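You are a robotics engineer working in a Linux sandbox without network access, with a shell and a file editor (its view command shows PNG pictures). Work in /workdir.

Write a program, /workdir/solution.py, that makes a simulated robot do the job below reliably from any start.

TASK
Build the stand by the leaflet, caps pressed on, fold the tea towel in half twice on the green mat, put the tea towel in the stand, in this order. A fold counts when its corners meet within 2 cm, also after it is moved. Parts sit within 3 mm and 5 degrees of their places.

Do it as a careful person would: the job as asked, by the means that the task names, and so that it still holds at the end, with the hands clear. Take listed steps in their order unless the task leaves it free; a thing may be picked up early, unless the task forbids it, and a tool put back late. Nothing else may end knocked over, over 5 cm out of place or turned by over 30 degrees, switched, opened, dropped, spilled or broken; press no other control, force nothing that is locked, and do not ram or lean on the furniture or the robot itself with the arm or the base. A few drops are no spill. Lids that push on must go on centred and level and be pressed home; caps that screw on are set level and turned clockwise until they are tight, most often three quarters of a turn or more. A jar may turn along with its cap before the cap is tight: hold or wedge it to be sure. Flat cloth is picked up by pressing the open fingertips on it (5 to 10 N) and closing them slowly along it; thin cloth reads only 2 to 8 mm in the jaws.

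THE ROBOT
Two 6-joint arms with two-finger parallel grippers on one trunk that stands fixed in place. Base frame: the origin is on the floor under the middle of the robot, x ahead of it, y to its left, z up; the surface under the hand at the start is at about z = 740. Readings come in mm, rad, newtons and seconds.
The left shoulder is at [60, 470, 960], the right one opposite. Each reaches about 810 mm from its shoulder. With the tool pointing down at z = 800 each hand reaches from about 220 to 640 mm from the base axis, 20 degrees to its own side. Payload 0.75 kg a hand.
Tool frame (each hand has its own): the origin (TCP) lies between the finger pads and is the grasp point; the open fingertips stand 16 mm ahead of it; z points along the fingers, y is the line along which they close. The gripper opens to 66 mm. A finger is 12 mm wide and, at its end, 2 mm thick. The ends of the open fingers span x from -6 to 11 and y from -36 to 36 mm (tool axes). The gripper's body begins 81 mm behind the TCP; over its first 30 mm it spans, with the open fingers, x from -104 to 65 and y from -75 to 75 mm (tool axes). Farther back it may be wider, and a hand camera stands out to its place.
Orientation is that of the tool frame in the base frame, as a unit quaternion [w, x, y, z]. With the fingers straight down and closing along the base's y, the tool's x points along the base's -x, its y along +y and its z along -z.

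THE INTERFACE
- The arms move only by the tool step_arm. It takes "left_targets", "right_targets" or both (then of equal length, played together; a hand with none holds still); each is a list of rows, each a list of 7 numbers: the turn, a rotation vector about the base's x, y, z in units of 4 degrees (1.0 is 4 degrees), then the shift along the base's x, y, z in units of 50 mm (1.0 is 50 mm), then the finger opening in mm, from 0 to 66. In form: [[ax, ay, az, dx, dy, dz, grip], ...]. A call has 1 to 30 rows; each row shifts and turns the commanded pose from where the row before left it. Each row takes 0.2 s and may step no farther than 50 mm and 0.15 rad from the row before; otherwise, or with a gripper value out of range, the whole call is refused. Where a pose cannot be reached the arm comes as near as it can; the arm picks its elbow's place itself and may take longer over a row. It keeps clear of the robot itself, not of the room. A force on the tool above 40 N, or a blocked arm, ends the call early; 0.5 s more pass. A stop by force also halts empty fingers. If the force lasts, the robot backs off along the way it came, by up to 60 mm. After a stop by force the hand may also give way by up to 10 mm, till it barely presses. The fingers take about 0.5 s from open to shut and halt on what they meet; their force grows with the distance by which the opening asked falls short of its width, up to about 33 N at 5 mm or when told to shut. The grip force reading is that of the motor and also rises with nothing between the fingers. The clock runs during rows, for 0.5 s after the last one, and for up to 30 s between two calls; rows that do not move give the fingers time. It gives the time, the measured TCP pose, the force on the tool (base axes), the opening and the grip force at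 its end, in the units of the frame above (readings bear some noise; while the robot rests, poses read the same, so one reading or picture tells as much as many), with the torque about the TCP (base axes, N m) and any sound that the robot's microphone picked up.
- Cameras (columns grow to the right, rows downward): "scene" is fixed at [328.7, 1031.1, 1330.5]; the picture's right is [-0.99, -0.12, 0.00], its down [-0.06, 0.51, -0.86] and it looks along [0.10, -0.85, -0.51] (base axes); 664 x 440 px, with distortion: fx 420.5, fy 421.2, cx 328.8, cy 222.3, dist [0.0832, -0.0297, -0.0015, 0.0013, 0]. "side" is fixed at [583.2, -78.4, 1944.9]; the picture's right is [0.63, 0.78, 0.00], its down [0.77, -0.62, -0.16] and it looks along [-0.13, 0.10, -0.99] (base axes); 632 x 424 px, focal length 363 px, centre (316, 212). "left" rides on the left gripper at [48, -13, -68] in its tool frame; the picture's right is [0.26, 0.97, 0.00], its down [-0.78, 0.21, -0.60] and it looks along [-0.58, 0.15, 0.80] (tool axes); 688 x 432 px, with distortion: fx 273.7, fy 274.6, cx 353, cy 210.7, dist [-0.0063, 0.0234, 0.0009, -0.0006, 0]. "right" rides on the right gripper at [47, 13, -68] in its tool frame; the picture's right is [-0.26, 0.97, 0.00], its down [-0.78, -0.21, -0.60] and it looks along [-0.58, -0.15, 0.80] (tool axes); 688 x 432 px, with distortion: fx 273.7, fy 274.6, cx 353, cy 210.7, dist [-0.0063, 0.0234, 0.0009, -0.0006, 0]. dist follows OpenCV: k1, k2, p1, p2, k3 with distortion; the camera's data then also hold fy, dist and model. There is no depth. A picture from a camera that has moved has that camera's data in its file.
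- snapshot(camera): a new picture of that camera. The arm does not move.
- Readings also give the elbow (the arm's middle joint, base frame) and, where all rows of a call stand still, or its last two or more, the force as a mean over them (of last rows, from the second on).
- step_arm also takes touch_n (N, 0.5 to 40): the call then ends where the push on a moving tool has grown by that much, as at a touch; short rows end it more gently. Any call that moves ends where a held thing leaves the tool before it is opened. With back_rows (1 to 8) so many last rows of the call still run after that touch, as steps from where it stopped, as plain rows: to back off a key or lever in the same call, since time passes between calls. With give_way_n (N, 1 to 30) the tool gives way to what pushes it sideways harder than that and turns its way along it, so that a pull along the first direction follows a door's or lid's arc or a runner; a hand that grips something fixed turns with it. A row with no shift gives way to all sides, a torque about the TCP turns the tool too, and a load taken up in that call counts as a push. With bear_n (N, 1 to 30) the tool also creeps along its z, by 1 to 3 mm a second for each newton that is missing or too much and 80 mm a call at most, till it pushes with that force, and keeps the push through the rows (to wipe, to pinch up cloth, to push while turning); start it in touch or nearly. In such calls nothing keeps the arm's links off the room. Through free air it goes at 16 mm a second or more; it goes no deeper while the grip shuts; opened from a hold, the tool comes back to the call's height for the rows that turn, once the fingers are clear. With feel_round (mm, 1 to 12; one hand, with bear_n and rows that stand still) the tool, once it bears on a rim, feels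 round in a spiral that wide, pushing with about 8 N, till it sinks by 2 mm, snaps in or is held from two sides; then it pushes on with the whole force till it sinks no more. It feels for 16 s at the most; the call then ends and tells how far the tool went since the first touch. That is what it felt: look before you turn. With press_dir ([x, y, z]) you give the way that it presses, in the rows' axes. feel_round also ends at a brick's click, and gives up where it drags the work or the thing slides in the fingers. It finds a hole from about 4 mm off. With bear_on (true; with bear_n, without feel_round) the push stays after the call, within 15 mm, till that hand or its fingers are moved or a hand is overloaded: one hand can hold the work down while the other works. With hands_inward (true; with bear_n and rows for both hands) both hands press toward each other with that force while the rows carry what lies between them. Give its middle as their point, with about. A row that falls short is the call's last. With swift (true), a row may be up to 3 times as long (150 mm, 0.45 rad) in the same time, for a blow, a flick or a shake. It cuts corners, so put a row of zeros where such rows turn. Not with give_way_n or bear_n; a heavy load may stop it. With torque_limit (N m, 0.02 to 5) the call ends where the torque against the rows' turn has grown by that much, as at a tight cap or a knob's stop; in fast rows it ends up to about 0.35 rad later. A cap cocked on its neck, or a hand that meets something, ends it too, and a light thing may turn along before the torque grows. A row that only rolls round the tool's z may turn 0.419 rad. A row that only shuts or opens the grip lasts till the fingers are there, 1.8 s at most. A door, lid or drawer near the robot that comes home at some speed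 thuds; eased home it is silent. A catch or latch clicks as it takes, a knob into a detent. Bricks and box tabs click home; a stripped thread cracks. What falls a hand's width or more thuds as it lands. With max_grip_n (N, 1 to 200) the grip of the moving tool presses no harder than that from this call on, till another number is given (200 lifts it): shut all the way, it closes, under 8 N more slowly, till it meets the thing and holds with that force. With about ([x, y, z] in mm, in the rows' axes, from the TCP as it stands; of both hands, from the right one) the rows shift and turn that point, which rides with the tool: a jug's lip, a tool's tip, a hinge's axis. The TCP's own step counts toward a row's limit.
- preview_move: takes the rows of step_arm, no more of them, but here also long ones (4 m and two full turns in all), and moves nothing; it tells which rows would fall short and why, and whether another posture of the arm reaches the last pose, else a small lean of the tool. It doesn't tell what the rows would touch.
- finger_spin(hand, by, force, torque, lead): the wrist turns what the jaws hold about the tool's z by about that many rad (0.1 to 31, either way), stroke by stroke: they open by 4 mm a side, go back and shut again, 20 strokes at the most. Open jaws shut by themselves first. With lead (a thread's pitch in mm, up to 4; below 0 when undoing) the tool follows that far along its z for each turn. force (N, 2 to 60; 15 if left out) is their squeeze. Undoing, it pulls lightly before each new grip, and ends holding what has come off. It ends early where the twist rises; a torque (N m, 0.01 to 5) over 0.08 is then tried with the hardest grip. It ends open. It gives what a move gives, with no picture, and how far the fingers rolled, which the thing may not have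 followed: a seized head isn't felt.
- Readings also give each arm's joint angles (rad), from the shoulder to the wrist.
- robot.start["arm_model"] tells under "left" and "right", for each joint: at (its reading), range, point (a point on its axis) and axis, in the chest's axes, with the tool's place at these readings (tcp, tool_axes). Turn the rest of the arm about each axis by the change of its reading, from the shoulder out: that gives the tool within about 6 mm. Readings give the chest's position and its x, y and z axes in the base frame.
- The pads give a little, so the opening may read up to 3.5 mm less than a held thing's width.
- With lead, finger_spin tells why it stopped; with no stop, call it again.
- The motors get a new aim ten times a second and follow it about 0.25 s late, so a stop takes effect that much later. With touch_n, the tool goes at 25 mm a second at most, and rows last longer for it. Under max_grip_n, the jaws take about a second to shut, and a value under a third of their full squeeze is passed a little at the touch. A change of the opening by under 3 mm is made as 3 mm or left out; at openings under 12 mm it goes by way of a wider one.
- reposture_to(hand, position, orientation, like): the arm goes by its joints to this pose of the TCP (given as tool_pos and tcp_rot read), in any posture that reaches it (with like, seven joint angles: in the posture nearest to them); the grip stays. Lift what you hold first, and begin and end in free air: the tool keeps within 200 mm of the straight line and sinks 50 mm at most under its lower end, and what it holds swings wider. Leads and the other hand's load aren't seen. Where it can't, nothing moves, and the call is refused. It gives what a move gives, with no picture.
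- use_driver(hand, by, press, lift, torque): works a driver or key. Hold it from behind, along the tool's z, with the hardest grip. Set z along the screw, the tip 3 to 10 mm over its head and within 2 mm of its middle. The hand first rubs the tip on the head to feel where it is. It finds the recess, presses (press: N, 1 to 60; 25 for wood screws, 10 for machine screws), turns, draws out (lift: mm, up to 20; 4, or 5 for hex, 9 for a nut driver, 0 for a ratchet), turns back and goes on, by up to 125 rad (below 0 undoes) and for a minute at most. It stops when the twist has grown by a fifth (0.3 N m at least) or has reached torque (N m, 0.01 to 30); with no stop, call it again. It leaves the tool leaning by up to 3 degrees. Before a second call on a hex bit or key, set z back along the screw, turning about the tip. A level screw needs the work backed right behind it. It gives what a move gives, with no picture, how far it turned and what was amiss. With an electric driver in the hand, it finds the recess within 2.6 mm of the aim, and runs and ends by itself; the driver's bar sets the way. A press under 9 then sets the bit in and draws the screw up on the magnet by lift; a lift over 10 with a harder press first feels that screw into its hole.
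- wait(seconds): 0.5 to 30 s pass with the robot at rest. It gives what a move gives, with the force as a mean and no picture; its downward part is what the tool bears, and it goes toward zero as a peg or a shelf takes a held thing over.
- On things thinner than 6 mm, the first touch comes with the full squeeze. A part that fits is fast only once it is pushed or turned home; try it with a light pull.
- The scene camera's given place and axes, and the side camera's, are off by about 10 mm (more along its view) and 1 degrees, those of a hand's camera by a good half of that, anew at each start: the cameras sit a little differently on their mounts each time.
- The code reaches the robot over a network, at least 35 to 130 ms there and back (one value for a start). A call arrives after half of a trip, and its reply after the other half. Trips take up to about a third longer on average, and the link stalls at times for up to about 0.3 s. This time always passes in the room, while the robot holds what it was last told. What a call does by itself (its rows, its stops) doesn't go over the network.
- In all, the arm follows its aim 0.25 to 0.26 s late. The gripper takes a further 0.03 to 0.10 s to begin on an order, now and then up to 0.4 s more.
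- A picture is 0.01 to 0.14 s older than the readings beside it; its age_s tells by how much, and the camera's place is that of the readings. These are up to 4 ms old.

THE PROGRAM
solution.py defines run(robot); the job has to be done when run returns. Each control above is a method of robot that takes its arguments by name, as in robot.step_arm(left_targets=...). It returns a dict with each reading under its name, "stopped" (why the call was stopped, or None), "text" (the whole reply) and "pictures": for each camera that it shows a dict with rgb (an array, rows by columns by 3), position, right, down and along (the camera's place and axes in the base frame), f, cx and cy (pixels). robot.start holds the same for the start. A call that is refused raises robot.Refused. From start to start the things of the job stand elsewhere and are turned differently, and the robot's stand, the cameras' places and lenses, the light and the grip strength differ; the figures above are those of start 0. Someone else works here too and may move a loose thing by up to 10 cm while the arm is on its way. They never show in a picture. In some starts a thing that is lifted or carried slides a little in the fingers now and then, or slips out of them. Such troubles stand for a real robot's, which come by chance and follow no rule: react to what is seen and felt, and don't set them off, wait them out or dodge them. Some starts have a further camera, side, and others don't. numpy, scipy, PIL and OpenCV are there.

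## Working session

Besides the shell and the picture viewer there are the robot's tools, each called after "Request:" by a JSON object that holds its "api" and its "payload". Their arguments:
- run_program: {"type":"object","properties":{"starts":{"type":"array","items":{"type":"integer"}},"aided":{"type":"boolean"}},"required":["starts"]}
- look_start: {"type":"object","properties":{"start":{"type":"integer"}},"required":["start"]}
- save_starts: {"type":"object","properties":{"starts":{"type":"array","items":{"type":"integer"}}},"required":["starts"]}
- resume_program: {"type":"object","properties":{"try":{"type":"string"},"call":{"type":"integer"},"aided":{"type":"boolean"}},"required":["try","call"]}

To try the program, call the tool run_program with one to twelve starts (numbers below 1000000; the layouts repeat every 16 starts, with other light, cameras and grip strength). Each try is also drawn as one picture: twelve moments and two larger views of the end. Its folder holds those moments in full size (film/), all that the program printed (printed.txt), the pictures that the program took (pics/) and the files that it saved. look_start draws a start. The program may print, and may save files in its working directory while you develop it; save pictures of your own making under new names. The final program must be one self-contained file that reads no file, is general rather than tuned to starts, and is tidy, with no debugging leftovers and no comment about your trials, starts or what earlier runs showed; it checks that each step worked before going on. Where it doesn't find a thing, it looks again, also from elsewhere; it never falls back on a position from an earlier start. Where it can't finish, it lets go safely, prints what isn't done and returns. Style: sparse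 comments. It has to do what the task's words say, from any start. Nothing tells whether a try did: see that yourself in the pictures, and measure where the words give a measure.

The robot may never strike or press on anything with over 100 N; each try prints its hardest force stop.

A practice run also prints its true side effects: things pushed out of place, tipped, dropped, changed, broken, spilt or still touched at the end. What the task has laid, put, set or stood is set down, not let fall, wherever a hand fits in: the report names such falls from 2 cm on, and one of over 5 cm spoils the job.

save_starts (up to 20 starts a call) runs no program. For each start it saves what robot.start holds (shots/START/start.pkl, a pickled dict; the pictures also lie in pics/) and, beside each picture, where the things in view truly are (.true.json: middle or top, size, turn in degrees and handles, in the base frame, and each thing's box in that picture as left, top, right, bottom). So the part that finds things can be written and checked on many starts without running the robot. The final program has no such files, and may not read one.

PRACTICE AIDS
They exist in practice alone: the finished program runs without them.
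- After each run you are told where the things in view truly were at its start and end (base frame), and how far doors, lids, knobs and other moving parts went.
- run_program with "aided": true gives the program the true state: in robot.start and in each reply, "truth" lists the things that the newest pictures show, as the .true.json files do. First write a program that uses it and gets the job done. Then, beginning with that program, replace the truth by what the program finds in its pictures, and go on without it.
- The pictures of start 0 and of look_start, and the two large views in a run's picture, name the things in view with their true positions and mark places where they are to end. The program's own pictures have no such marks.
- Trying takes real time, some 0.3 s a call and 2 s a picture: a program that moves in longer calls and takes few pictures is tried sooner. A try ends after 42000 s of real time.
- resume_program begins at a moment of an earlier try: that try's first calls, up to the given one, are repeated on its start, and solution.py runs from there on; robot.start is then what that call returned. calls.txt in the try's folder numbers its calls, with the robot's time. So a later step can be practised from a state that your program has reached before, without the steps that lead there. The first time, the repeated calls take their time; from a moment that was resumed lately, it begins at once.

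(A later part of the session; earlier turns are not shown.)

```bash
cd /workdir
cd dev && grep -nE "CAP|STUB|touch|TROUBLE|STOP|SOUND|TAKE cap" ../runs/142_start242/log.txt | cut -c1-220 | head -60
```

```text
465:CAP [551.84 191.95 760.3 ] [0. 0. 1.] 0.95
466:TAKE cap 22.6 [-1.33 -0.31 10.7 ] [-0.  0.]
470:CAP [331.5  -18.54 747.7 ] [0. 0. 1.] 0.96
473:TAKE cap 21.1 [-2.99 -1.74 10.48] [-0.  0.]
475:STUB [ 0.7 -1.   0. ] 0.92 in hand [1.05 0.44 0.06] 0.95
480:   touch [0.17 0.11 0.52] [ 0.7 -0.8  1.4]
481:CAPSUNK 17.4 [-1.12  1.39 -4.08] 20.7 None
482:   SOUND 844 heard: thud
483:   SOUND 845 heard: thud, thud, thud
488:TROUBLE 853 a cap did not stay on its dowel | add_cap
508:CAP [614.73 202.92 758.2 ] [0. 0. 1.] 0.94
511:TAKE cap 22.6 [-1.05  0.45 12.2 ] [-8.  0.]
515:CAP [329.03 -14.11 747.73] [0. 0. 1.] 0.95
518:TAKE cap 20.4 [-3.15  1.48  8.3 ] [-0.  0.]
520:STUB [ 0.2 -1.   0. ] 0.91 in hand [ 0.    0.05 -0.  ] 0.93
524:   touch [-0.65  0.71  0.21] [0.4 0.6 2.7]
525:   STOP stopped in row 3 (right hand): it sank and bears again, or is held from two sides; the commanded pose is now the measured one []
526:CAPSUNK 13.5 [  5.59  -0.93 -13.71] 20.0 stopped in row 3 (right hand): it sank and bears again, or is held from two sides; the commanded pose is now the measured one
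533:CAP [ 360.11 -546.51  809.38] [0. 0. 1.] 0.95
534:CAPPED [ 0.59 -0.51  0.75] 0.95
538:   SOUND 944 heard: snap
551:TROUBLE 963 no cap was found | add_cap set_cap pass_cap
568:TROUBLE 997 no cap was found | add_cap set_cap pass_cap
585:TROUBLE 1032 no cap was found | add_cap set_cap pass_cap
602:TROUBLE 1067 no cap was found | add_cap set_cap pass_cap
619:TROUBLE 1102 no cap was found | add_cap set_cap pass_cap
636:TROUBLE 1135 no cap was found | add_cap set_cap pass_cap
```

```bash
cd /workdir/dev && grep -nE "CAP|STUB|touch|TROUBLE|STOP|SOUND|TAKE cap" ../runs/142_start234/log.txt | cut -c1-220 | head -70
```

```text
395:CAP [481.44 271.68 758.8 ] [0. 0. 1.] 0.95
396:TAKE cap 22.4 [-1.59  1.34 11.64] [-0.  0.]
400:CAP [280.13   1.02 748.85] [0. 0. 1.] 0.92
403:TAKE cap 20.0 [-2.92  0.48  9.1 ] [-0.  0.]
405:STUB [ 0.5 -0.4  0. ] 0.93 in hand [ 2.47 -0.31  0.17] 0.94
410:   touch [-0.19 -0.8   1.07] [ 0.9 -0.5  2.1]
411:CAPSUNK 17.4 [ -1.04 -15.82 -10.92] 19.6 None
416:TROUBLE 746 a cap did not stay on its dowel | add_cap
436:CAP [655.62 335.26 748.75] [0. 0. 1.] 0.96
439:TAKE cap 22.4 [-0.02 -0.97 12.05] [-6.  0.]
443:CAP [280.3   -6.44 749.69] [0. 0. 1.] 0.94
444:TAKE cap 22.4 [-2.32 -0.91 10.85] [-0.  0.]
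446:STUB [0.2 0.  0. ] 0.94 in hand [-0.77  0.26 -0.06] 0.98
449:   touch [-0.28 -0.13  0.7 ] [ 1.  -0.4  2.1]
450:   SOUND 818 heard: snap
451:   STOP stopped in row 3 (right hand): it sank and bears again, or is held from two sides; the commanded pose is now the measured one []
452:CAPSUNK 3.0 [ 0.49  0.08 -9.05] 22.4 stopped in row 3 (right hand): it sank and bears again, or is held from two sides; the commanded pose is now the measured one
459:CAP [ 312.46 -498.31  806.65] [0. 0. 1.] 0.95
460:CAPPED [1.72 0.58 0.6 ] 0.95
468:CAP [ 297.88 -580.27  751.8 ] [-0.18  0.98  0.07] 0.91
469:   STOP stopped in row 19 (right hand): the force on the tool passed its limit at 51 N (the readings are from after the stop); the commanded pose is now the measured one []
470:TROUBLE 843 a move was stopped: stopped in row 19 (right hand): the force on the tool passed its limit at 51 N (the readings are from after the stop); the commanded pose is now the measured one | add_cap set_cap pass
490:CAP [ 298.03 -580.3   751.05] [-0.19  0.98  0.07] 0.91
491:   STOP stopped in row 19 (right hand): the force on the tool passed its limit at 50 N (the readings are from after the stop); the commanded pose is now the measured one []
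492:TROUBLE 886 a move was stopped: stopped in row 19 (right hand): the force on the tool passed its limit at 50 N (the readings are from after the stop); the commanded pose is now the measured one | add_cap set_cap pass
512:CAP [ 297.65 -580.21  751.65] [-0.21  0.98  0.07] 0.9
513:   STOP stopped in row 19 (right hand): the force on the tool passed its limit at 50 N (the readings are from after the stop); the commanded pose is now the measured one []
514:TROUBLE 929 a move was stopped: stopped in row 19 (right hand): the force on the tool passed its limit at 50 N (the readings are from after the stop); the commanded pose is now the measured one | add_cap set_cap pass
534:CAP [ 297.6  -580.29  752.2 ] [-0.13  0.99  0.07] 0.89
535:TAKE cap 22.4 [ 0.39 -1.84 11.7 ] [-33.   0.]
539:CAP [279.25 -98.2  748.68] [0. 0. 1.] 0.92
540:TAKE cap 22.0 [-2.48 -0.8  11.41] [-0.  0.]
544:CAP [278.81  -5.55 748.19] [0. 0. 1.] 0.94
545:TAKE cap 20.4 [-3.83 -0.81  9.8 ] [-0.  0.]
547:STUB [ 0.9 -1.   0. ] 0.96 in hand [ 0.8  -0.76  0.06] 0.96
555:   touch [-0.01  0.68  1.05] [-0.2  1.   1.9]
556:   STOP stopped in row 3 (right hand): it sank and bears again, or is held from two sides; the commanded pose is now the measured one []
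557:CAPSUNK 12.1 [  3.6    2.42 -15.56] 19.8 stopped in row 3 (right hand): it sank and bears again, or is held from two sides; the commanded pose is now the measured one
564:CAP [ 316.92 -299.56  808.6 ] [0. 0. 1.] 0.94
565:CAPPED [1.91 0.17 1.65] 0.94
568:   SOUND 1040 heard: snap
633:   STOP stopped in row 9 (left hand): the held thing left the tool; the commanded pose is now the measured one []
717:TROUBLE 1322 the right arm cannot reach [ 356. -359.  771.] | match_again even_out jog drag move_together follow
726:TROUBLE 1338 the right arm cannot reach [ 356. -359.  771.] | match_again even_out jog drag move_together follow
737:TROUBLE 1355 the right arm cannot reach [ 358. -360.  771.] | match_again even_out jog drag move_together follow
```

```bash
cd /workdir/dev && cat > t116.py <<'E'
import glob,re,sys
for d in sorted(glob.glob('../runs/1[2-9]*_start*')):
    n=int(d.split('/')[-1][:3])
    if n<int(sys.argv[1]): continue
    try: L=open(d+'/log.txt').read().split('\n')
    except: continue
    take=stub=cap=None; snap=False
    for l in L:
        if l.startswith('CAP ['): cap=l
        if l.startswith('TAKE cap'): take=l; c=cap
        if l.startswith('STUB'): stub=l; snap=False
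        if 'snap' in l: snap=True
        if l.startswith('CAPSUNK'):
            f=lambda s:[float(x) for x in re.findall(r'-?\d+\.\d*',s)]
            t,s,k=f(take),f(stub),f(l)
            print(d.split('/')[-1].replace('_start',' '),'at %3d,%3d z%.0f'%tuple(f(c)[:3]),'w %.1f x %4.1f y %4.1f z %4.1f'%tuple(t[:4]),'| in %4.1f %4.1f'%tuple(s[4:6]),'| t %4.1f  %5.1f %5.1f %5.1f'%tuple(k[:4]),'SNAP' if snap else '')
E
python3 t116.py 133 | sort -k7,7n | awk '{print}' | cut -c1-130 | awk 'NR<=200' | sed 's/  */ /g' | sort -t'w' -k2,2n | head -50; python3 t116.py 133 | wc -l; python3 t116.py 133 | grep -c SNAP
```

```text
135 207 at 329, 9 z750 w 19.9 x -2.0 y 0.3 z 9.4 | in 3.4 -0.1 | t 7.6 3.1 2.9 -11.7 
139 226 at 325,-21 z750 w 20.0 x -2.0 y -0.7 z 9.3 | in 3.2 -0.8 | t 13.3 5.3 1.8 -13.9 
142 234 at 280, 1 z749 w 20.0 x -2.9 y 0.5 z 9.1 | in 2.5 -0.3 | t 17.4 -1.0 -15.8 -10.9 
135 195 at 275, 13 z749 w 20.4 x -1.8 y -0.5 z 10.9 | in 2.7 -0.9 | t 11.6 3.4 0.0 -13.4 
142 234 at 278, -5 z748 w 20.4 x -3.8 y -0.8 z 9.8 | in 0.8 -0.8 | t 12.1 3.6 2.4 -15.6 
142 242 at 329,-14 z748 w 20.4 x -3.1 y 1.5 z 8.3 | in 0.0 0.1 | t 13.5 5.6 -0.9 -13.7 
138 212 at 280, 11 z750 w 20.5 x -2.9 y 0.2 z 8.9 | in -0.2 0.3 | t 17.6 1.0 0.2 -9.6 
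133 182 at 278, 7 z749 w 20.6 x -3.9 y 0.5 z 8.9 | in -0.5 0.2 | t 4.0 2.0 0.3 -14.0 
135 207 at 327, 11 z749 w 20.6 x -2.9 y 0.8 z 9.8 | in 1.1 -1.0 | t 9.5 2.5 0.1 -12.9 SNAP
139 225 at 278,-23 z750 w 20.6 x -4.5 y -0.6 z 8.3 | in 1.1 0.1 | t 5.0 1.6 0.1 -12.2 SNAP
142 244 at 279, 12 z747 w 20.6 x -1.4 y 0.6 z 11.5 | in 1.3 -0.2 | t 11.2 2.7 0.5 -15.8 
142 236 at 321,-17 z749 w 20.8 x -0.9 y -0.2 z 9.7 | in 1.7 0.3 | t 8.7 -1.1 -0.9 -6.4 
133 179 at 273, 11 z748 w 20.9 x -2.0 y -0.3 z 10.0 | in 0.2 -0.6 | t 13.9 0.8 -11.1 -10.7 
139 232 at 288, -8 z749 w 20.9 x -2.3 y -0.9 z 10.6 | in -0.7 0.8 | t 4.3 1.2 1.1 -11.7 SNAP
134 192 at 327, 10 z749 w 21.0 x -2.4 y -0.8 z 9.9 | in 0.0 1.1 | t 17.9 2.4 0.2 -13.0 
142 244 at 280, 13 z748 w 21.0 x -1.2 y 1.4 z 11.2 | in 2.5 -0.4 | t 10.6 3.4 3.9 -15.0 
133 185 at 321, -2 z749 w 21.1 x -1.8 y -0.7 z 11.0 | in 1.7 -0.6 | t 6.6 2.4 -0.1 -11.1 
139 231 at 272,-34 z749 w 21.1 x -2.7 y -0.7 z 11.0 | in 2.1 0.3 | t 13.2 3.9 1.6 -11.0 
139 231 at 273,-31 z749 w 21.1 x -2.0 y -0.6 z 10.6 | in 0.0 -0.1 | t 10.1 2.5 -0.8 -10.8 
142 240 at 325, 18 z747 w 21.1 x -3.2 y -0.0 z 10.1 | in -0.1 -0.3 | t 5.1 2.6 0.2 -12.0 SNAP
142 242 at 331,-18 z748 w 21.1 x -3.0 y -1.7 z 10.5 | in 1.1 0.4 | t 17.4 -1.1 1.4 -4.1 
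134 194 at 331,-20 z748 w 21.2 x -2.3 y -0.2 z 11.1 | in 1.3 0.5 | t 4.0 1.0 1.5 -11.1 SNAP
135 198 at 274, 7 z749 w 21.2 x -1.1 y 0.1 z 10.0 | in -0.0 -0.9 | t 3.6 1.6 0.1 -11.6 SNAP
139 223 at 329, 8 z747 w 21.2 x -3.4 y 1.0 z 9.8 | in 1.5 0.7 | t 4.1 2.2 1.4 -10.6 
139 224 at 325, 13 z748 w 21.2 x -3.6 y 0.2 z 10.5 | in 0.1 0.7 | t 3.8 1.3 1.8 -10.1 
139 224 at 328, 10 z749 w 21.2 x -1.6 y 0.8 z 10.5 | in 0.4 0.1 | t 17.9 1.3 -0.2 -11.7 
139 227 at 279, 13 z749 w 21.2 x -1.7 y 0.4 z 10.4 | in 0.2 0.5 | t 4.7 1.2 0.4 -11.8 SNAP
133 178 at 327,-18 z747 w 21.3 x -2.1 y -1.9 z 11.1 | in 1.3 0.5 | t 17.2 -1.5 1.6 -1.6 
133 178 at 327,-18 z747 w 21.3 x -2.1 y -1.9 z 11.1 | in 1.7 0.4 | t 12.9 3.7 2.2 -11.8 
138 212 at 279, 10 z748 w 21.3 x -1.7 y 0.7 z 10.3 | in 0.0 0.6 | t 3.2 0.9 0.7 -10.9 SNAP
139 222 at 279, -2 z748 w 21.3 x -1.4 y -0.9 z 11.2 | in 0.1 -0.8 | t 3.2 1.1 -0.5 -10.8 SNAP
139 228 at 280, 13 z747 w 21.3 x -1.4 y 0.5 z 10.5 | in -0.5 -0.1 | t 3.3 1.0 2.0 -10.8 
139 228 at 280, 14 z746 w 21.3 x -1.3 y 1.5 z 10.8 | in 0.4 -0.3 | t 11.8 2.7 0.8 -12.2 SNAP
133 190 at 276, -2 z748 w 21.4 x -1.6 y -0.5 z 11.5 | in 0.6 -0.3 | t 17.8 2.7 0.9 -11.4 
142 243 at 275, 15 z747 w 21.4 x -2.1 y 0.4 z 11.1 | in 1.3 -0.3 | t 10.0 1.2 3.1 -12.2 
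133 184 at 288, -2 z748 w 21.6 x -0.9 y 1.4 z 11.9 | in 0.8 0.4 | t 3.7 2.3 -0.1 -12.4 SNAP
135 195 at 276, 14 z748 w 21.6 x -2.7 y 0.9 z 11.2 | in 0.4 -0.3 | t 10.5 1.6 2.7 -10.1 
138 213 at 320,-31 z750 w 21.6 x -4.2 y -0.3 z 9.4 | in 1.2 -0.9 | t 3.2 1.8 0.4 -12.0 SNAP
139 225 at 272,-18 z750 w 21.6 x -0.9 y -0.7 z 11.4 | in 0.7 0.1 | t 18.1 1.9 0.8 -9.7 
139 227 at 277, 9 z748 w 21.6 x -3.4 y -0.6 z 10.8 | in 2.1 0.9 | t 10.1 1.3 3.4 -11.7 SNAP
133 176 at 327, 12 z749 w 21.7 x -2.2 y -0.8 z 11.2 | in 0.4 0.3 | t 17.8 1.1 1.2 -9.7 
142 235 at 275, 13 z750 w 21.7 x -3.2 y 0.1 z 10.7 | in 0.0 -0.5 | t 15.9 -1.0 -10.9 -10.2 
133 177 at 275,-16 z750 w 21.8 x -2.6 y -0.7 z 10.1 | in 0.8 -0.4 | t 8.6 1.0 0.1 -11.6 SNAP
133 180 at 280, 12 z747 w 21.8 x -0.6 y 0.4 z 11.2 | in 0.7 0.4 | t 10.1 1.6 3.7 -11.8 
134 196 at 276, 17 z747 w 21.8 x -0.8 y 0.1 z 11.8 | in 1.7 0.9 | t 10.1 0.5 2.2 -10.0 
134 196 at 280, 11 z747 w 21.8 x -1.6 y -0.3 z 11.7 | in 0.1 -0.1 | t 10.0 1.9 0.1 -12.3 SNAP
135 199 at 268,-31 z748 w 21.8 x -3.6 y -0.9 z 10.8 | in 0.5 -0.5 | t 3.9 1.8 0.7 -11.4 SNAP
138 214 at 272, 12 z749 w 21.8 x -2.1 y 0.2 z 9.7 | in -0.6 0.7 | t 3.1 0.3 0.5 -11.8 SNAP
142 237 at 283, 13 z749 w 21.8 x -1.9 y 1.7 z 11.1 | in 1.0 -0.1 | t 18.6 3.0 0.2 -10.2 
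142 238 at 275, 0 z749 w 21.8 x -1.6 y -0.2 z 11.6 | in -0.1 0.7 | t 2.9 0.3 1.1 -10.5 SNAP
104
42
```

```bash
cd /workdir/dev && python3 t116.py 133 | sed 's/  */ /g' | sort -t'w' -k2,2n | tail -54 | cut -d' ' -f1,2,6- | sed 's/^\([0-9]* [0-9]*\).*w /\1 /' ; cat t97.py
```

```text
142 243 21.8 x -2.3 y 0.7 z 10.1 | in 0.5 -0.4 | t 4.2 2.1 0.5 -10.4 
139 222 21.9 x -1.3 y -1.0 z 12.2 | in -0.9 -0.5 | t 17.7 1.4 0.5 -8.8 
142 235 21.9 x -2.6 y 1.5 z 11.5 | in -0.5 -0.8 | t 18.1 1.8 -0.0 -11.4 
133 180 22.0 x -0.5 y -0.4 z 11.3 | in 0.1 0.2 | t 4.0 1.4 1.0 -13.7 SNAP
138 217 22.0 x -1.2 y -0.9 z 10.7 | in 0.7 0.0 | t 17.9 1.6 0.0 -9.9 
139 229 22.0 x -2.3 y -1.6 z 10.5 | in 0.5 -0.7 | t 17.7 0.9 -1.6 -9.1 
139 233 22.0 x -2.0 y -2.0 z 11.6 | in 0.5 0.3 | t 18.1 1.7 -0.1 -11.4 
139 233 22.0 x -1.5 y 1.6 z 11.8 | in -0.1 0.2 | t 18.0 1.1 -0.6 -10.9 
138 214 22.1 x -3.7 y -1.1 z 10.2 | in -0.9 0.6 | t 6.9 0.7 0.4 -13.0 SNAP
133 185 22.2 x -1.2 y -0.3 z 11.2 | in 0.7 -0.0 | t 17.8 1.1 -0.3 -9.8 
138 211 22.2 x -3.6 y 0.3 z 10.6 | in -0.2 0.5 | t 17.5 0.6 0.6 -8.0 
133 179 22.3 x -4.6 y 0.4 z 12.1 | in 0.5 1.3 | t 8.3 -1.6 -1.9 -5.9 
134 194 22.3 x -1.6 y 1.9 z 11.8 | in 0.2 0.8 | t 2.9 0.8 0.5 -9.5 SNAP
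135 197 22.3 x -0.9 y -0.3 z 12.0 | in 0.5 0.0 | t 17.9 -0.3 -0.6 -6.8 
135 210 22.3 x -1.1 y -2.3 z 11.4 | in 0.1 0.4 | t 3.3 1.2 -0.3 -9.2 
135 210 22.3 x -2.7 y -1.5 z 11.5 | in 0.0 -0.0 | t 17.8 2.1 -0.4 -10.1 
138 218 22.3 x -3.9 y 0.5 z 9.7 | in -1.9 0.9 | t 15.4 1.5 -14.0 -6.8 
142 245 22.3 x -0.1 y 2.7 z 11.1 | in 0.1 -0.4 | t 11.2 1.7 -0.4 -8.2 
133 176 22.4 x -1.5 y -0.4 z 12.0 | in 0.3 0.8 | t 3.0 0.1 0.8 -8.4 SNAP
133 177 22.4 x -1.8 y -1.2 z 11.2 | in -0.6 1.2 | t 3.3 -0.5 1.0 -8.0 SNAP
133 178 22.4 x -0.2 y -1.5 z 11.0 | in 0.3 0.8 | t 17.8 1.3 -0.5 -9.0 
135 198 22.4 x -2.4 y -0.1 z 12.2 | in 0.1 -0.3 | t 3.0 0.4 0.1 -10.7 SNAP
135 202 22.4 x -1.9 y -1.5 z 10.9 | in -1.4 0.6 | t 17.8 -1.6 -4.4 -6.5 
138 217 22.4 x -1.2 y -1.4 z 11.3 | in -0.1 -0.2 | t 18.1 2.2 0.1 -9.1 
142 234 22.4 x -2.3 y -0.9 z 10.8 | in -0.8 0.3 | t 3.0 0.5 0.1 -9.1 SNAP
142 236 22.4 x -1.5 y -1.0 z 12.6 | in 1.5 0.1 | t 17.8 3.3 -1.0 -10.5 
142 240 22.4 x -3.0 y 0.5 z 11.4 | in -1.1 -0.2 | t 9.7 0.8 0.2 -11.1 SNAP
133 182 22.5 x -2.0 y 0.2 z 12.2 | in -0.2 0.3 | t 3.2 0.8 0.5 -11.0 SNAP
133 190 22.5 x -3.1 y -0.7 z 11.5 | in -0.5 -0.2 | t 3.2 0.3 -0.6 -8.9 SNAP
135 197 22.5 x -1.8 y -0.2 z 10.5 | in -0.2 -0.2 | t 3.1 -0.2 0.1 -9.6 SNAP
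138 211 22.5 x -2.2 y 0.9 z 10.7 | in -0.4 -0.2 | t 17.5 1.8 -9.2 -8.8 
138 213 22.5 x -0.8 y -1.2 z 12.1 | in 0.0 -0.2 | t 8.7 1.4 -0.7 -7.9 
139 223 22.5 x -1.1 y 0.3 z 11.8 | in 0.7 0.9 | t 4.1 1.6 1.1 -12.2 SNAP
139 232 22.5 x -2.3 y 0.2 z 12.4 | in 0.3 0.7 | t 3.3 1.9 0.1 -11.8 SNAP
142 237 22.5 x -1.1 y 1.9 z 12.1 | in 0.7 -0.4 | t 2.9 0.7 0.5 -9.4 SNAP
133 191 22.6 x -1.8 y 1.2 z 10.9 | in -0.4 -0.3 | t 17.8 1.5 0.8 -9.6 
133 191 22.6 x -1.6 y 1.7 z 10.5 | in 0.4 -1.3 | t 3.0 1.6 -0.8 -11.1 SNAP
134 192 22.6 x -1.8 y -0.7 z 11.4 | in -0.1 1.8 | t 3.1 0.4 1.0 -10.2 SNAP
134 193 22.6 x -1.5 y -1.2 z 11.5 | in 0.2 -0.0 | t 3.1 1.4 0.5 -9.9 SNAP
134 193 22.6 x -1.9 y -0.8 z 11.8 | in 0.0 0.0 | t 17.9 0.7 -0.1 -9.0 
135 199 22.6 x -2.3 y 0.3 z 11.7 | in 0.1 -0.5 | t 17.8 0.9 -0.8 -8.9 
138 209 22.6 x -0.2 y -0.4 z 11.0 | in -0.3 0.8 | t 3.0 0.3 -0.0 -8.4 SNAP
138 209 22.6 x -1.5 y 1.0 z 10.7 | in -0.6 0.9 | t 3.1 0.4 0.2 -9.2 SNAP
138 218 22.6 x -2.3 y 0.0 z 10.7 | in -0.6 0.6 | t 17.9 0.7 0.3 -8.1 
138 220 22.6 x -1.3 y -0.9 z 10.8 | in -0.0 0.9 | t 17.9 0.5 0.4 -7.2 
138 220 22.6 x -0.8 y 1.0 z 11.9 | in 0.3 0.5 | t 6.4 -1.5 0.9 -6.9 
138 221 22.6 x -1.6 y -0.7 z 11.7 | in -1.6 -0.8 | t 3.1 0.7 -0.6 -8.3 SNAP
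138 221 22.6 x -1.4 y 1.4 z 11.7 | in 0.1 -0.8 | t 3.7 1.3 -0.5 -9.3 SNAP
139 229 22.6 x -1.7 y 3.0 z 11.8 | in 0.6 -0.9 | t 9.5 1.4 -0.6 -9.0 
142 245 22.6 x -2.0 y 2.4 z 11.5 | in -0.0 -0.4 | t 3.6 1.5 0.2 -10.0 
138 208 22.7 x -1.7 y -1.3 z 11.2 | in 0.2 -0.1 | t 3.0 1.0 0.3 -9.5 SNAP
138 208 22.7 x -1.6 y 0.1 z 11.1 | in 0.6 0.8 | t 3.7 1.3 1.3 -8.4 
139 226 22.7 x -0.9 y 1.6 z 11.6 | in 0.5 -0.4 | t 4.2 1.6 -0.2 -11.3 SNAP
142 238 22.7 x -1.7 y -0.9 z 11.7 | in -0.1 0.5 | t 3.2 0.6 -0.0 -9.8 SNAP
from lib import *
r=sys.argv[1]; a,b=map(int,sys.argv[2:4])
S=[s for s in shots(r) if a<=s.n<=b and s.arm.name==(sys.argv[4] if len(sys.argv)>4 else s.arm.name)]
for s in S: print(s.n,s.tag,[(t['name'][:5],t['centre'],t['yaw']) for t in s.truth if 'centre' in t and t['centre'][1]<-150 and t['name'][:3] not in ('tea','pri')])
grid([s.rgb for s in S][:6],cols=2,labels=[s.n for s in S],scale=0.8)
```

```bash
cd /workdir/dev && cat > t117.py <<'E'
from lib import *
ims=[];lab=[]
for r in sys.argv[1:]:
    for s in shots(r):
        if s.tag=='stub':
            ims.append(s.rgb[120:380,220:480]); lab.append('%s %d'%(r[-3:],s.n))
            print(r,s.n,[({k:v for k,v in t.items() if k in('centre','top','size','tilt','yaw','up')}) for t in (s.truth or []) if 'cap' in t['name'] and t.get('centre',t.get('top'))[2]>815], s.tool[:3,3].round(1))
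grid(ims,cols=4,labels=lab,scale=1.3)
E
python3 t117.py 142_start234 142_start242 142_start238 139_start226
```

```text
142_start234 729 [{'centre': [329.0, -516.0, 853.0], 'size': [24.0, 24.0, 19.0], 'yaw': 173.0, 'tilt': 2}] [ 331.5 -514.1  858.1]
142_start234 813 [{'centre': [329.0, -505.0, 846.0], 'size': [24.0, 24.0, 19.0], 'yaw': 12.0, 'tilt': 4}] [ 332.1 -503.3  858.5]
142_start234 1013 [{'centre': [332.0, -291.0, 852.0], 'size': [24.0, 24.0, 19.0], 'yaw': -119.0, 'tilt': 4}] [ 334.3 -289.3  859.2]
142_start242 835 [{'centre': [386.0, -551.0, 851.0], 'size': [24.0, 24.0, 19.0], 'yaw': 73.0, 'tilt': 6}] [ 379.6 -553.3  861.3]
142_start242 920 [{'centre': [385.0, -551.0, 855.0], 'size': [24.0, 24.0, 19.0], 'yaw': 23.0, 'tilt': 4}] [ 380.3 -552.9  861.6]
142_start238 922 [{'centre': [337.0, -491.0, 847.0], 'size': [24.0, 24.0, 19.0], 'yaw': 29.0, 'tilt': 4}] [ 336.9 -490.4  858.6]
142_start238 975 [{'centre': [293.0, -280.0, 845.0], 'size': [24.0, 24.0, 19.0], 'yaw': 146.0, 'tilt': 4}] [ 292.9 -279.5  855.9]
139_start226 716 [{'centre': [383.0, -553.0, 847.0], 'size': [24.0, 24.0, 19.0], 'yaw': 76.0, 'tilt': 4}] [ 375.4 -554.1  861.1]
139_start226 768 [{'centre': [394.0, -340.0, 853.0], 'size': [24.0, 24.0, 19.0], 'yaw': 57.0, 'tilt': 4}] [ 388.3 -342.3  858.8]
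```

View /workdir/view/a.png

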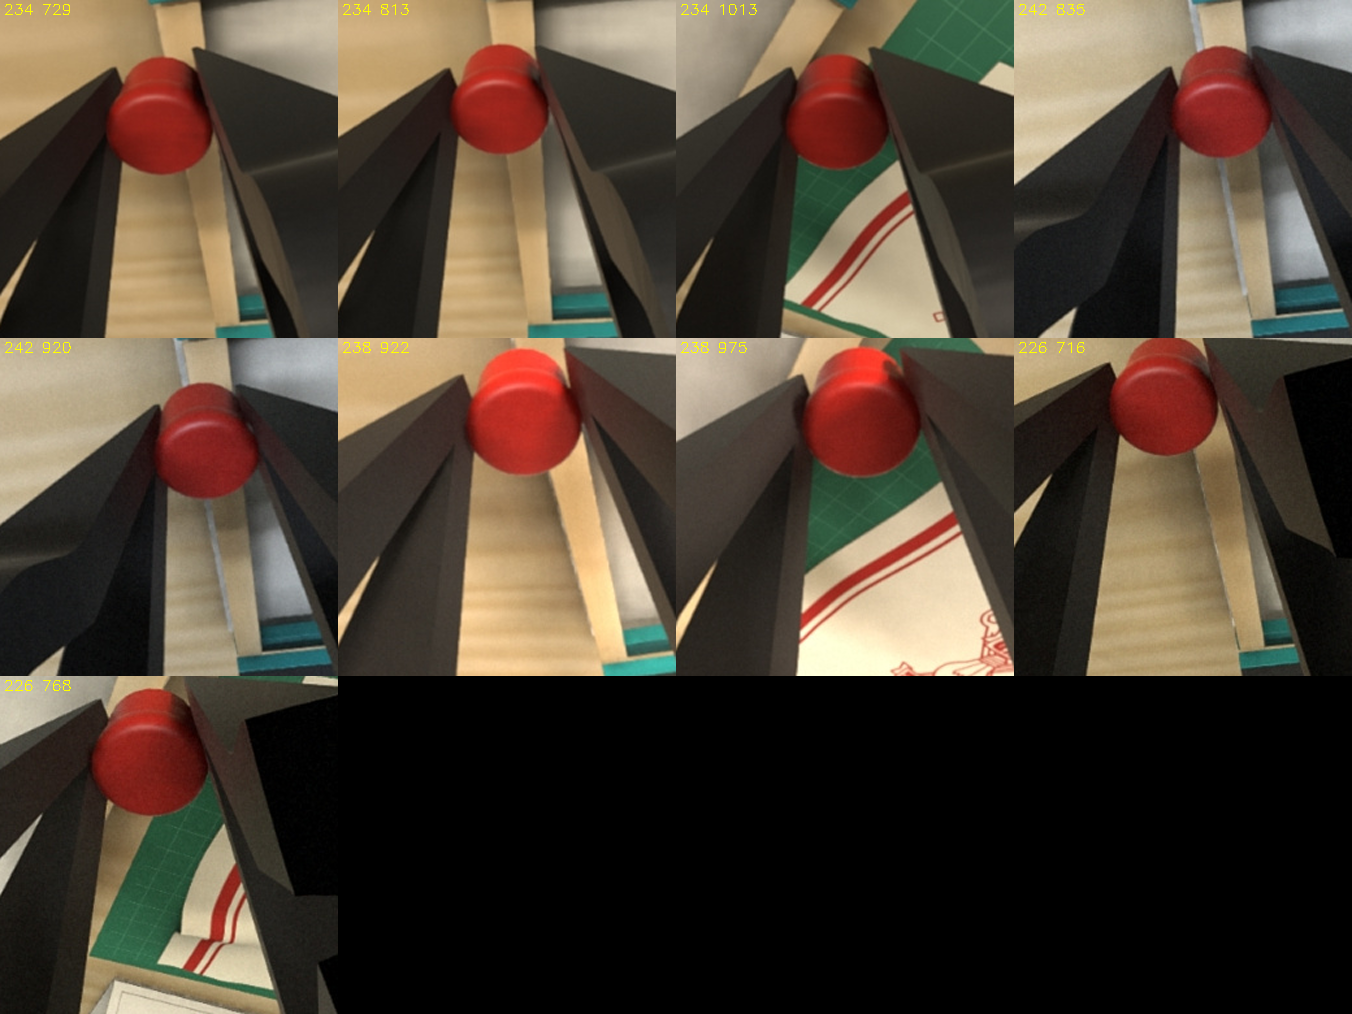

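```bash
cd /workdir && grep -n "CAP\b\|^CAP\|STUB\|CAP_HEIGHT" src/[a-e]*.py | head; grep -n "def cap_pose" -A32 src/e_find.py; cd dev; cat > t118.py <<'E'
from lib import *
import glob,re
rows=[]
for d in sorted(glob.glob('../runs/1[34][2-9]_start*')):
    r=d.split('/')[-1]
    if int(r[:3])<138: continue
    try: L=open(d+'/log.txt').read()
    except: continue
    if 'STUB' not in L: continue
    last=None
    T={}
    for rec in raw_records(r):
        if rec[0]=='shot' and rec[2] in('cap','stub') and rec[3]=='right': T[rec[1]]=[t for t in rec[-1] if 'cap' in t['name']]
    n=None
    for l in L.split('\n'):
        f=lambda s:[float(x) for x in re.findall(r'-?\d+\.\d*',s)]
        if l.startswith('   shot'): n=int(l.split()[1]); tool=f(l)[-3:]
        if l.startswith('CAP ['): cap=f(l); cn=n
        if l.startswith('TAKE cap'): take=f(l); c=cap; c0=cn
        if l.startswith('STUB') and c0 in T and n in T and T[n]:
            t0=min(T[c0],key=lambda t:np.linalg.norm(np.array(t['centre'])-c[:3])); t1=min(T[n],key=lambda t:np.linalg.norm(np.array(t['centre'])-tool))
            rows.append((c[2]+take[3]-t0['centre'][2],c[2],t0['centre'][2],take[0],tool[2]-t1['centre'][2]))
rows=np.array(sorted(rows)); print(rows[::3].round(1))
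E
python3 t118.py
```

```text
src/e_find.py:8:CAP_HEIGHT, SIGN_TOP, SIGN_GRIP, SLATS_TOP = 19.0, 53.0, 31.0, 44.0
src/e_find.py:37:CAP = [discs((-9.5, 11), (4, 11)), discs((4, 11), (6.5, 12), (8.5, 11.3), (9.5, 9.3))]
src/e_find.py:38:STUB = [discs((SLATS_TOP - RED_TOP, DOWEL), (-1, DOWEL), (0, DOWEL - 0.8))]
src/e_find.py:317:        foot, head = (hole_seen(shots, pose @ frame(axes=rx(turn)) @ frame(CAP_HEIGHT / 2 * UP)) for turn in (np.pi, 0))
src/e_find.py:321:    upright = match(CAP, frame(spot), shots, blobs, [3, 3, 3, 0])
src/e_find.py:322:    options = [match(CAP, frame(upright[0][:3, 3], axes), shots, blobs, [1, 1, 1, turn])
313:def cap_pose(shots, spot):
314-    """The pose of the cap at spot, upright, on its side or on its head, and how well it fits."""
315-    def merit(option):
316-        pose, overlap = option
317-        foot, head = (hole_seen(shots, pose @ frame(axes=rx(turn)) @ frame(CAP_HEIGHT / 2 * UP)) for turn in (np.pi, 0))
318-        return overlap + 0.15 * (foot - head) + 0.015 * (pose[2, 2] > 0.9)
319-
320-    blobs = [solid_red(red_near(shot, spot, 26), shot.lens[0, 0] / norm(spot - shot.camera[:3, 3])) for shot in shots]
321-    upright = match(CAP, frame(spot), shots, blobs, [3, 3, 3, 0])
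322-    options = [match(CAP, frame(upright[0][:3, 3], axes), shots, blobs, [1, 1, 1, turn])
323-               for axes, turn in [(rx(np.pi), 0)] + [(rz(rad(turn)) @ ry(rad(86)), 15) for turn in range(0, 360, 60)]]
324-    say('   cap', np.array([option[1] for option in [upright] + options]), np.array([merit(option) for option in [upright] + options]))  #dev
325-    return max(upright, *options, key=merit)
326-
327-
328-def find_mat(shots):
329-    chart = Chart((200, -520), (780, 460), 4.0)
330-    colours = chart.colours(shots, TABLE)
331-    return raised(best_rectangle(chart, 1.0 * (colours == GREEN) - (colours == WOOD), *MAT, 20, 2.0)[0], CLOTH)
332-
333-
334-def on_mat(chart, mat, inset):
335-    return (np.abs(apply(inverse(mat), np.stack([chart.x, chart.y, 0 * chart.x], -1))[..., :2]) < MAT - inset).all(-1)
336-
337-
338-class ClothView:
339-    """Tells cloth from what it lies on in some pictures. Poses of cloth are level."""
340-
341-    level, region = CLOTH, ((150, -480), (780, 460))
342-
343-    def __init__(self, shots, mat):
344-        self.shots, self.mat = shots, mat
345-
[[  7.  747.7 749.   20.4   6.9]
 [  8.3 746.8 749.   21.3   8.1]
 [  9.  748.8 749.   20.    5.3]
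 [  9.1 746.6 749.   20.6   7.9]
 [  9.3 748.6 749.   21.8   9.1]
 [  9.5 748.3 749.   21.8  10.2]
 [  9.9 749.5 749.   21.6   9.4]
 [ 10.1 747.2 749.   22.5  12.5]
 [ 10.1 748.8 749.   21.2  10.2]
 [ 10.5 748.3 749.   21.3   9.6]
 [ 11.1 749.  749.   22.3  12.9]
 [ 11.3 748.7 749.   21.8  10.6]
 [ 11.4 749.3 749.   21.8  11.4]
 [ 11.6 749.1 749.   22.6  12.6]
 [ 11.9 750.2 749.   22.2  12. ]
 [ 12.  750.2 749.   22.5  12.5]
 [ 12.1 749.7 749.   21.6   9.4]
 [ 12.4 749.  749.   22.5  10. ]
 [ 12.5 750.4 749.   22.6  12.6]
 [ 12.6 749.5 749.   22.5  14.4]
 [ 12.6 751.  749.   22.6  12.1]
 [ 12.8 751.  749.   22.6  10.5]]
```

```bash
cd /workdir/dev && cat t103.py && python3 t103.py laid1,done,jogged,stowed,final 142
```

```text
# all stages for a run: RUNS ; prints per peek tag list
import re,sys,glob,numpy as np
tags=sys.argv[1].split(',')
for r in sys.argv[2:]:
  for d in sorted(glob.glob(f'/workdir/runs/{r}*')):
    L=open(d+'/log.txt').read().split('\n'); out=d.split('/')[-1][9:]; f=lambda v:''.join(f'{x:4.0f}' for x in v)
    A=[(i,np.radians(float(l.split(']')[1].split()[0]))) for i,l in enumerate(L) if re.match(r'(OPEN left|INSIDE|CLOSED) \[',l) and not (l.startswith('OPEN') and i<max([0]+[k for k,m in enumerate(L) if m.startswith('FAR [')]))]
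    n=0
    for tag in tags:
        P=[(i,l) for i,l in enumerate(L) if re.match(rf'PEEK \d+ {tag} ',l)]
        if not P: out+=' |'; continue
        i,l=P[-1]; c=np.array(eval(l.split()[3]),float); n+=1
        if tag in('laid1','end'): out+=f" |L{f((c[3]-c[0])[:2])} R{f((c[2]-c[1])[:2])}"; continue
        a=min(A,key=lambda p:abs(p[0]-i))[1] if A else 0
        q=c[[0,3,2,1]]; w=max((np.linalg.norm(q[i]-q[j]),i+1,j+1) for i in range(4) for j in range(i)); q=(q-q[0])[1:]
        s=q[:,0]*np.cos(a)+q[:,1]*np.sin(a); e=-q[:,0]*np.sin(a)+q[:,1]*np.cos(a)
        out+=f" |s{f(s)} e{f(e)} z{q[2,2]:2.0f} w{w[0]:2.0f}:{w[1]}{w[2]}"
    if n: print(out)
234 |L   2  -6 R   8   1 |s   0   6   0 e  -5  -2 -17 z 9 w19:41 |s  -1   6  -1 e  -3   0  -5 z 9 w10:41 |s  -5   2   3 e  -6  -3 -14 z 0 w14:41 |s  -9  -1   1 e  -2  -1  -5 z 6 w11:42
235 |L   1  -5 R  16   4 |s   2   3  -7 e  -9  -8 -31 z 8 w33:41 |s   2   2  -5 e   1   5  -6 z10 w15:43 |s   1   2   3 e  -5  -5 -15 z 2 w15:41 |s  -3   1  -1 e  -7  -2 -13 z11 w17:41
236 |L   0  -2 R  12   6 |s   1   5  -2 e  -7  -6 -22 z 9 w24:41 |s   1   4  -1 e  -3  -1  -9 z10 w13:41 |s  -9  -1  -4 e -12 -10 -19 z10 w22:41 |s  -9  -1  -3 e -11  -9 -14 z 9 w17:41
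237 |L   1  -6 R  11   2 |s   1   3  -3 e  -5  -4 -26 z10 w28:41 |s   1   3  -1 e  -1   6   0 z 9 w 9:41 |s  -5  -9 -11 e  -8  -4 -19 z11 w25:41 |s  -6  -8 -10 e  -7  -5 -10 z12 w19:41
238 |L   2  -7 R  10   2 |s  -0   2 -12 e  -6  -0 -16 z15 w25:41 |s   1   4  -8 e  -7   5  -1 z12 w15:43 |s  -6  -7 -19 e -10  -3 -11 z12 w25:41 |s  -6  -7 -18 e -11  -4 -12 z12 w25:41
240 |L   1  -1 R  14   8 |s   2   4 -17 e  -4   3  -3 z18 w26:43 |s   2   4 -17 e  -4   3  -3 z18 w26:43 |s  -9  -4 -24 e -12  -4 -11 z18 w32:41 |s  -9  -6 -25 e -12  -4 -10 z18 w32:41
243 |L   2  -8 R  11   0 |s   2   4 -12 e  -6  -3 -16 z 9 w22:41 |s   1   4 -12 e  -5  -1  -6 z11 w18:43 |s  -4  -5 -12 e  -9  -0  -3 z 6 w15:32 |s  -3  -0 -12 e  -9   2  -5 z11 w17:41
244 |L   2  -7 R   7  -1 |s   3   9   1 e  -6  -3 -20 z11 w23:41 |s   2   8   3 e  -4   1  -4 z 9 w10:41 |s  -4  -2  -6 e  -8  -4 -19 z11 w23:41 |s  -3  -1  -5 e  -7  -3 -11 z10 w15:41
245 |L   9  -5 R  18   2 |s  15  23  10 e  -4 -14 -32 z11 w36:41 |s   5  24  16 e  -5  -3 -14 z10 w30:31 |s   1   7  -3 e -11 -16 -33 z 9 w34:41 |s   1   4  -4 e   4   1 -11 z 9 w18:42
```

```bash
cd /workdir && sed -n 338,430p src/e_find.py
```

```text
class ClothView:
    """Tells cloth from what it lies on in some pictures. Poses of cloth are level."""

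    level, region = CLOTH, ((150, -480), (780, 460))

    def __init__(self, shots, mat):
        self.shots, self.mat = shots, mat

    def merits(self, chart):
        colours = chart.colours(self.shots, self.level)
        cloth = np.isin(colours, (PALE, RED)) | on_mat(chart, self.mat, 6) & np.isin(colours, (WOOD, DARK))
        return np.select([cloth, colours == UNSEEN], [1, 0], -1).astype(np.float32)

    def whole(self, half, ahead=0.0):
        """The rectangle of cloth with these half sizes, x pointing roughly ahead, and how well it fits."""
        chart = Chart(*self.region, 3.0)
        pose, share = best_rectangle(chart, self.merits(chart), *half, 24, 2.0)
        return raised(pose if pose[:3, 0] @ toward(ahead) > 0 else pose @ HALF_TURN, self.level), share

    def corner(self, guess, side, legs, reach, turns=12):
        """The corner near guess, where the edge that x points out of meets the one on the given side, and how clear it is.

        legs are the lengths of the two edges to go by.
        """
        size = max(legs) + 1.5 * reach + 10
        chart, peaks = Chart(guess[:2, 3] - size, guess[:2, 3] + size, 1.0), []
        merits = self.merits(chart)
        x, y = np.meshgrid(*[np.arange(-leg - reach - 6, reach + 7) for leg in legs[::-1]], indexing='ij')
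        spots, near = np.stack([x + 0.5, side * (y + 0.5), 0 * x], -1), np.maximum(np.abs(x), np.abs(y)) <= reach
        for turn in rad(np.arange(-turns, turns + 1, 1.5)):
            pose = guess @ frame(axes=rz(turn))
            seen = lookup(merits, chart.cells(apply(pose, spots - [0.5, side * 0.5, 0])), cv2.INTER_NEAREST)
            shares = []
            for axis, leg in enumerate(legs):
                steps = np.mean([(np.roll(seen, k, axis) > 0) & (np.roll(seen, -1 - k, axis) < 0) for k in range(5)], axis=0)
                total = np.cumsum(steps, 1 - axis)
                shares.append((total - np.roll(total, leg, 1 - axis)) / leg)
            merit = np.sqrt(np.maximum(shares[0] * shares[1], 0)) * near
            peaks.append((merit.max(), pose @ frame(spots.reshape(-1, 3)[merit.argmax()])))
        share, pose = max(peaks, key=lambda peak: peak[0])
        return pose, share

    def covered(self, corner, side):
        """For what length each edge of a corner, first the one that x points out of, borders on neither mat nor table."""
        chart, along = Chart(corner[:2, 3] - 100, corner[:2, 3] + 100, 1.0), np.arange(-80.0, 12)
        edges = [[[12, side * y, 0] for y in along], [[x, side * 12, 0] for x in along]]
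        colours = lookup(chart.colours(self.shots, CLOTH), chart.cells(apply(corner, edges)), cv2.INTER_NEAREST)
        return np.isin(colours, (DARK, PALE)).sum(1)

    def shortfall(self, corner):
        """Where along the y of a corner the pile ends, and how far its top layer, told by the red band, stops short of that."""
        along, found = np.arange(-95.0, 30), []
        for inset in (14, 24, 34):
            spots = apply(corner, np.stack(np.broadcast_arrays(np.arange(-3.0, 4)[:, None] - inset, along, 3.0), -1))
            colours = self.shots[0].colour_at(spots)
            cloth = np.flatnonzero(np.isin(colours, (PALE, RED, WOOD)).mean(0) > 0.5)
            band = np.flatnonzero(np.convolve((colours == RED).mean(0), np.ones(8), 'valid') > 6.8)
            if len(cloth) and len(band):
                end = along[cloth[np.argmax(np.r_[np.diff(cloth), 99] > 8)]]
                found.append((end, end - along[band[0]] - BAND))
        return max(found, key=lambda pair: pair[1]) if found else (0, np.inf)

    def ledge(self, corner, side):
        """The same along the x of a corner, where the top layer's edge is told by its shadow."""
        shot, across, found = self.shots[0], np.arange(-60, 25, 0.5), []
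        spots = apply(corner, np.stack(np.broadcast_arrays(across, -side * np.arange(14.0, 64)[:, None], 3.0), -1))
        shade = cv2.GaussianBlur(np.log(lookup(shot.smooth[..., 2], shot.project(spots)) + 20), (0, 0), sigmaX=0.8, sigmaY=1.5)
        lengthwise, crosswise = np.abs(np.gradient(shade, 1.0, 0.5))
        colours = shot.colour_at(spots)
        edges = (crosswise > 0.035 + 0.7 * cv2.dilate(lengthwise, np.ones((3, 1)))) & (cv2.erode(colours, np.ones((7, 7))) != UNSEEN)
        for edge, cloth in zip(edges, np.isin(colours, (PALE, RED, WOOD))):
            if edge.any() and cloth.any():
                end = across[cloth][np.argmax(np.r_[np.diff(across[cloth]), 99] > 4)]
                found.append((end, end - across[edge.argmax()]))
        return np.median(found or [(0, 0)], axis=0)


class StandView(ClothView):
    """Cloth in the stand, whose floor is pale too, but greyer."""

    level = BASE + 1.0

    def __init__(self, shots, mat, stand):
        super().__init__(shots, mat)
        self.region = stand[:2, 3] - 210, stand[:2, 3] + 210
        for shot in shots:
            red, _, blue = (cv2.GaussianBlur(channel, (0, 0), 1) for channel in shot.tinted())
            floor = shot.cover([list(itertools.product((-118, 0, 118), (-88, 88), [0]))], stand) > 0
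            warmth, pale = red / blue, shot.colours == PALE
            grey = warmth < np.percentile(np.r_[warmth[pale & floor], 1], (10, 80)).mean()
            shot.colours[pale & grey | ~floor & np.isin(shot.colours, (WOOD, DARK))] = GREEN
```

```bash
cd /workdir/dev && cat t102.py; cat e62.py; python3 t102.py 142_start238:left 142_start240:left 142_start243:left 142_start245:left 2>&1 | tail
```

```text
# last 'open' shot per arm, in towel axes (s up, e left): RUN_startS:arm ...
from lib import *
import re
ims=[];lab=[]
for a in sys.argv[1:]:
    r,h=a.split(':')
    s=[s for s in shots(r,'open') if s.arm.name==h][-1]
    l=[l for l in open(rundir(r)+'/log.txt') if l.startswith('OPEN '+h)][-1]
    xy=[float(v) for v in l.split('[')[1].split(']')[0].split()]; ang=float(l.split(']')[1].split()[0])
    T=frame([*xy,(741 if h=='left' else 753)+3],rz(rad(ang)))
    x,y=np.meshgrid(np.arange(25,-85,-0.33),np.arange(25,-85,-0.33),indexing='ij')
    im=lookup(s.rgb,s.project(apply(T,np.stack([x,y,0*x],-1))),cv2.INTER_CUBIC).copy()
    c=towel_of(s)
    if c is not None:
        for k,col in zip((0,3,2,1),((0,0,255),(0,255,255),(0,255,0),(255,0,255))):
            p=apply(inverse(T),s.on_plane(s.project(c[k:k+1]),T[2,3]).reshape(3))
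            dots(im,[(25-p[1])/0.33,(25-p[0])/0.33],col,2)
    ims.append(im); lab.append(a[9:])
grid(ims,cols=4,labels=lab)
def side_jog(self):
    arm = self.right
    corners = self.find_stowed()
    if corners[0, 1] > 64:
        spot = np.clip(apply(inverse(self.stand) @ self.folded, [-15, -25, 4]), [-40, -28, 0], [40, 28, 9])
        self.steer(arm, apply(inverse(self.folded) @ self.stand, spot), self.stand @ frame([14, -12, 1], rz(rad(90))))
        self.find_stowed()
    end, short = self.measure_layers(arm, self.folded @ frame([*FOLDED, 0]))
    side = end @ frame([18, -22, 0], rz(-np.pi / 2))
    say('SIDE', apply(inverse(self.stand), side[:3, 3])); peek(self, 'side0')
    if apply(inverse(self.stand), side[:3, 3])[1] < 73:
        self.jog(arm, side, 14, 3.5)
        peek(self, 'side1')
        self.measure_layers(arm, end @ frame([18, 0, 0]))
    self.rest(arm)
def run(robot):
    try:
        job = Job(robot)
        steps = job.steps()
        job.work(steps + [('final', lambda: (peek(job, 'final'), None)[1]), ('side', lambda: side_jog(job))])
        say('END', job.calls, job.clock)
    except Exception:
        say(traceback.format_exc())
```

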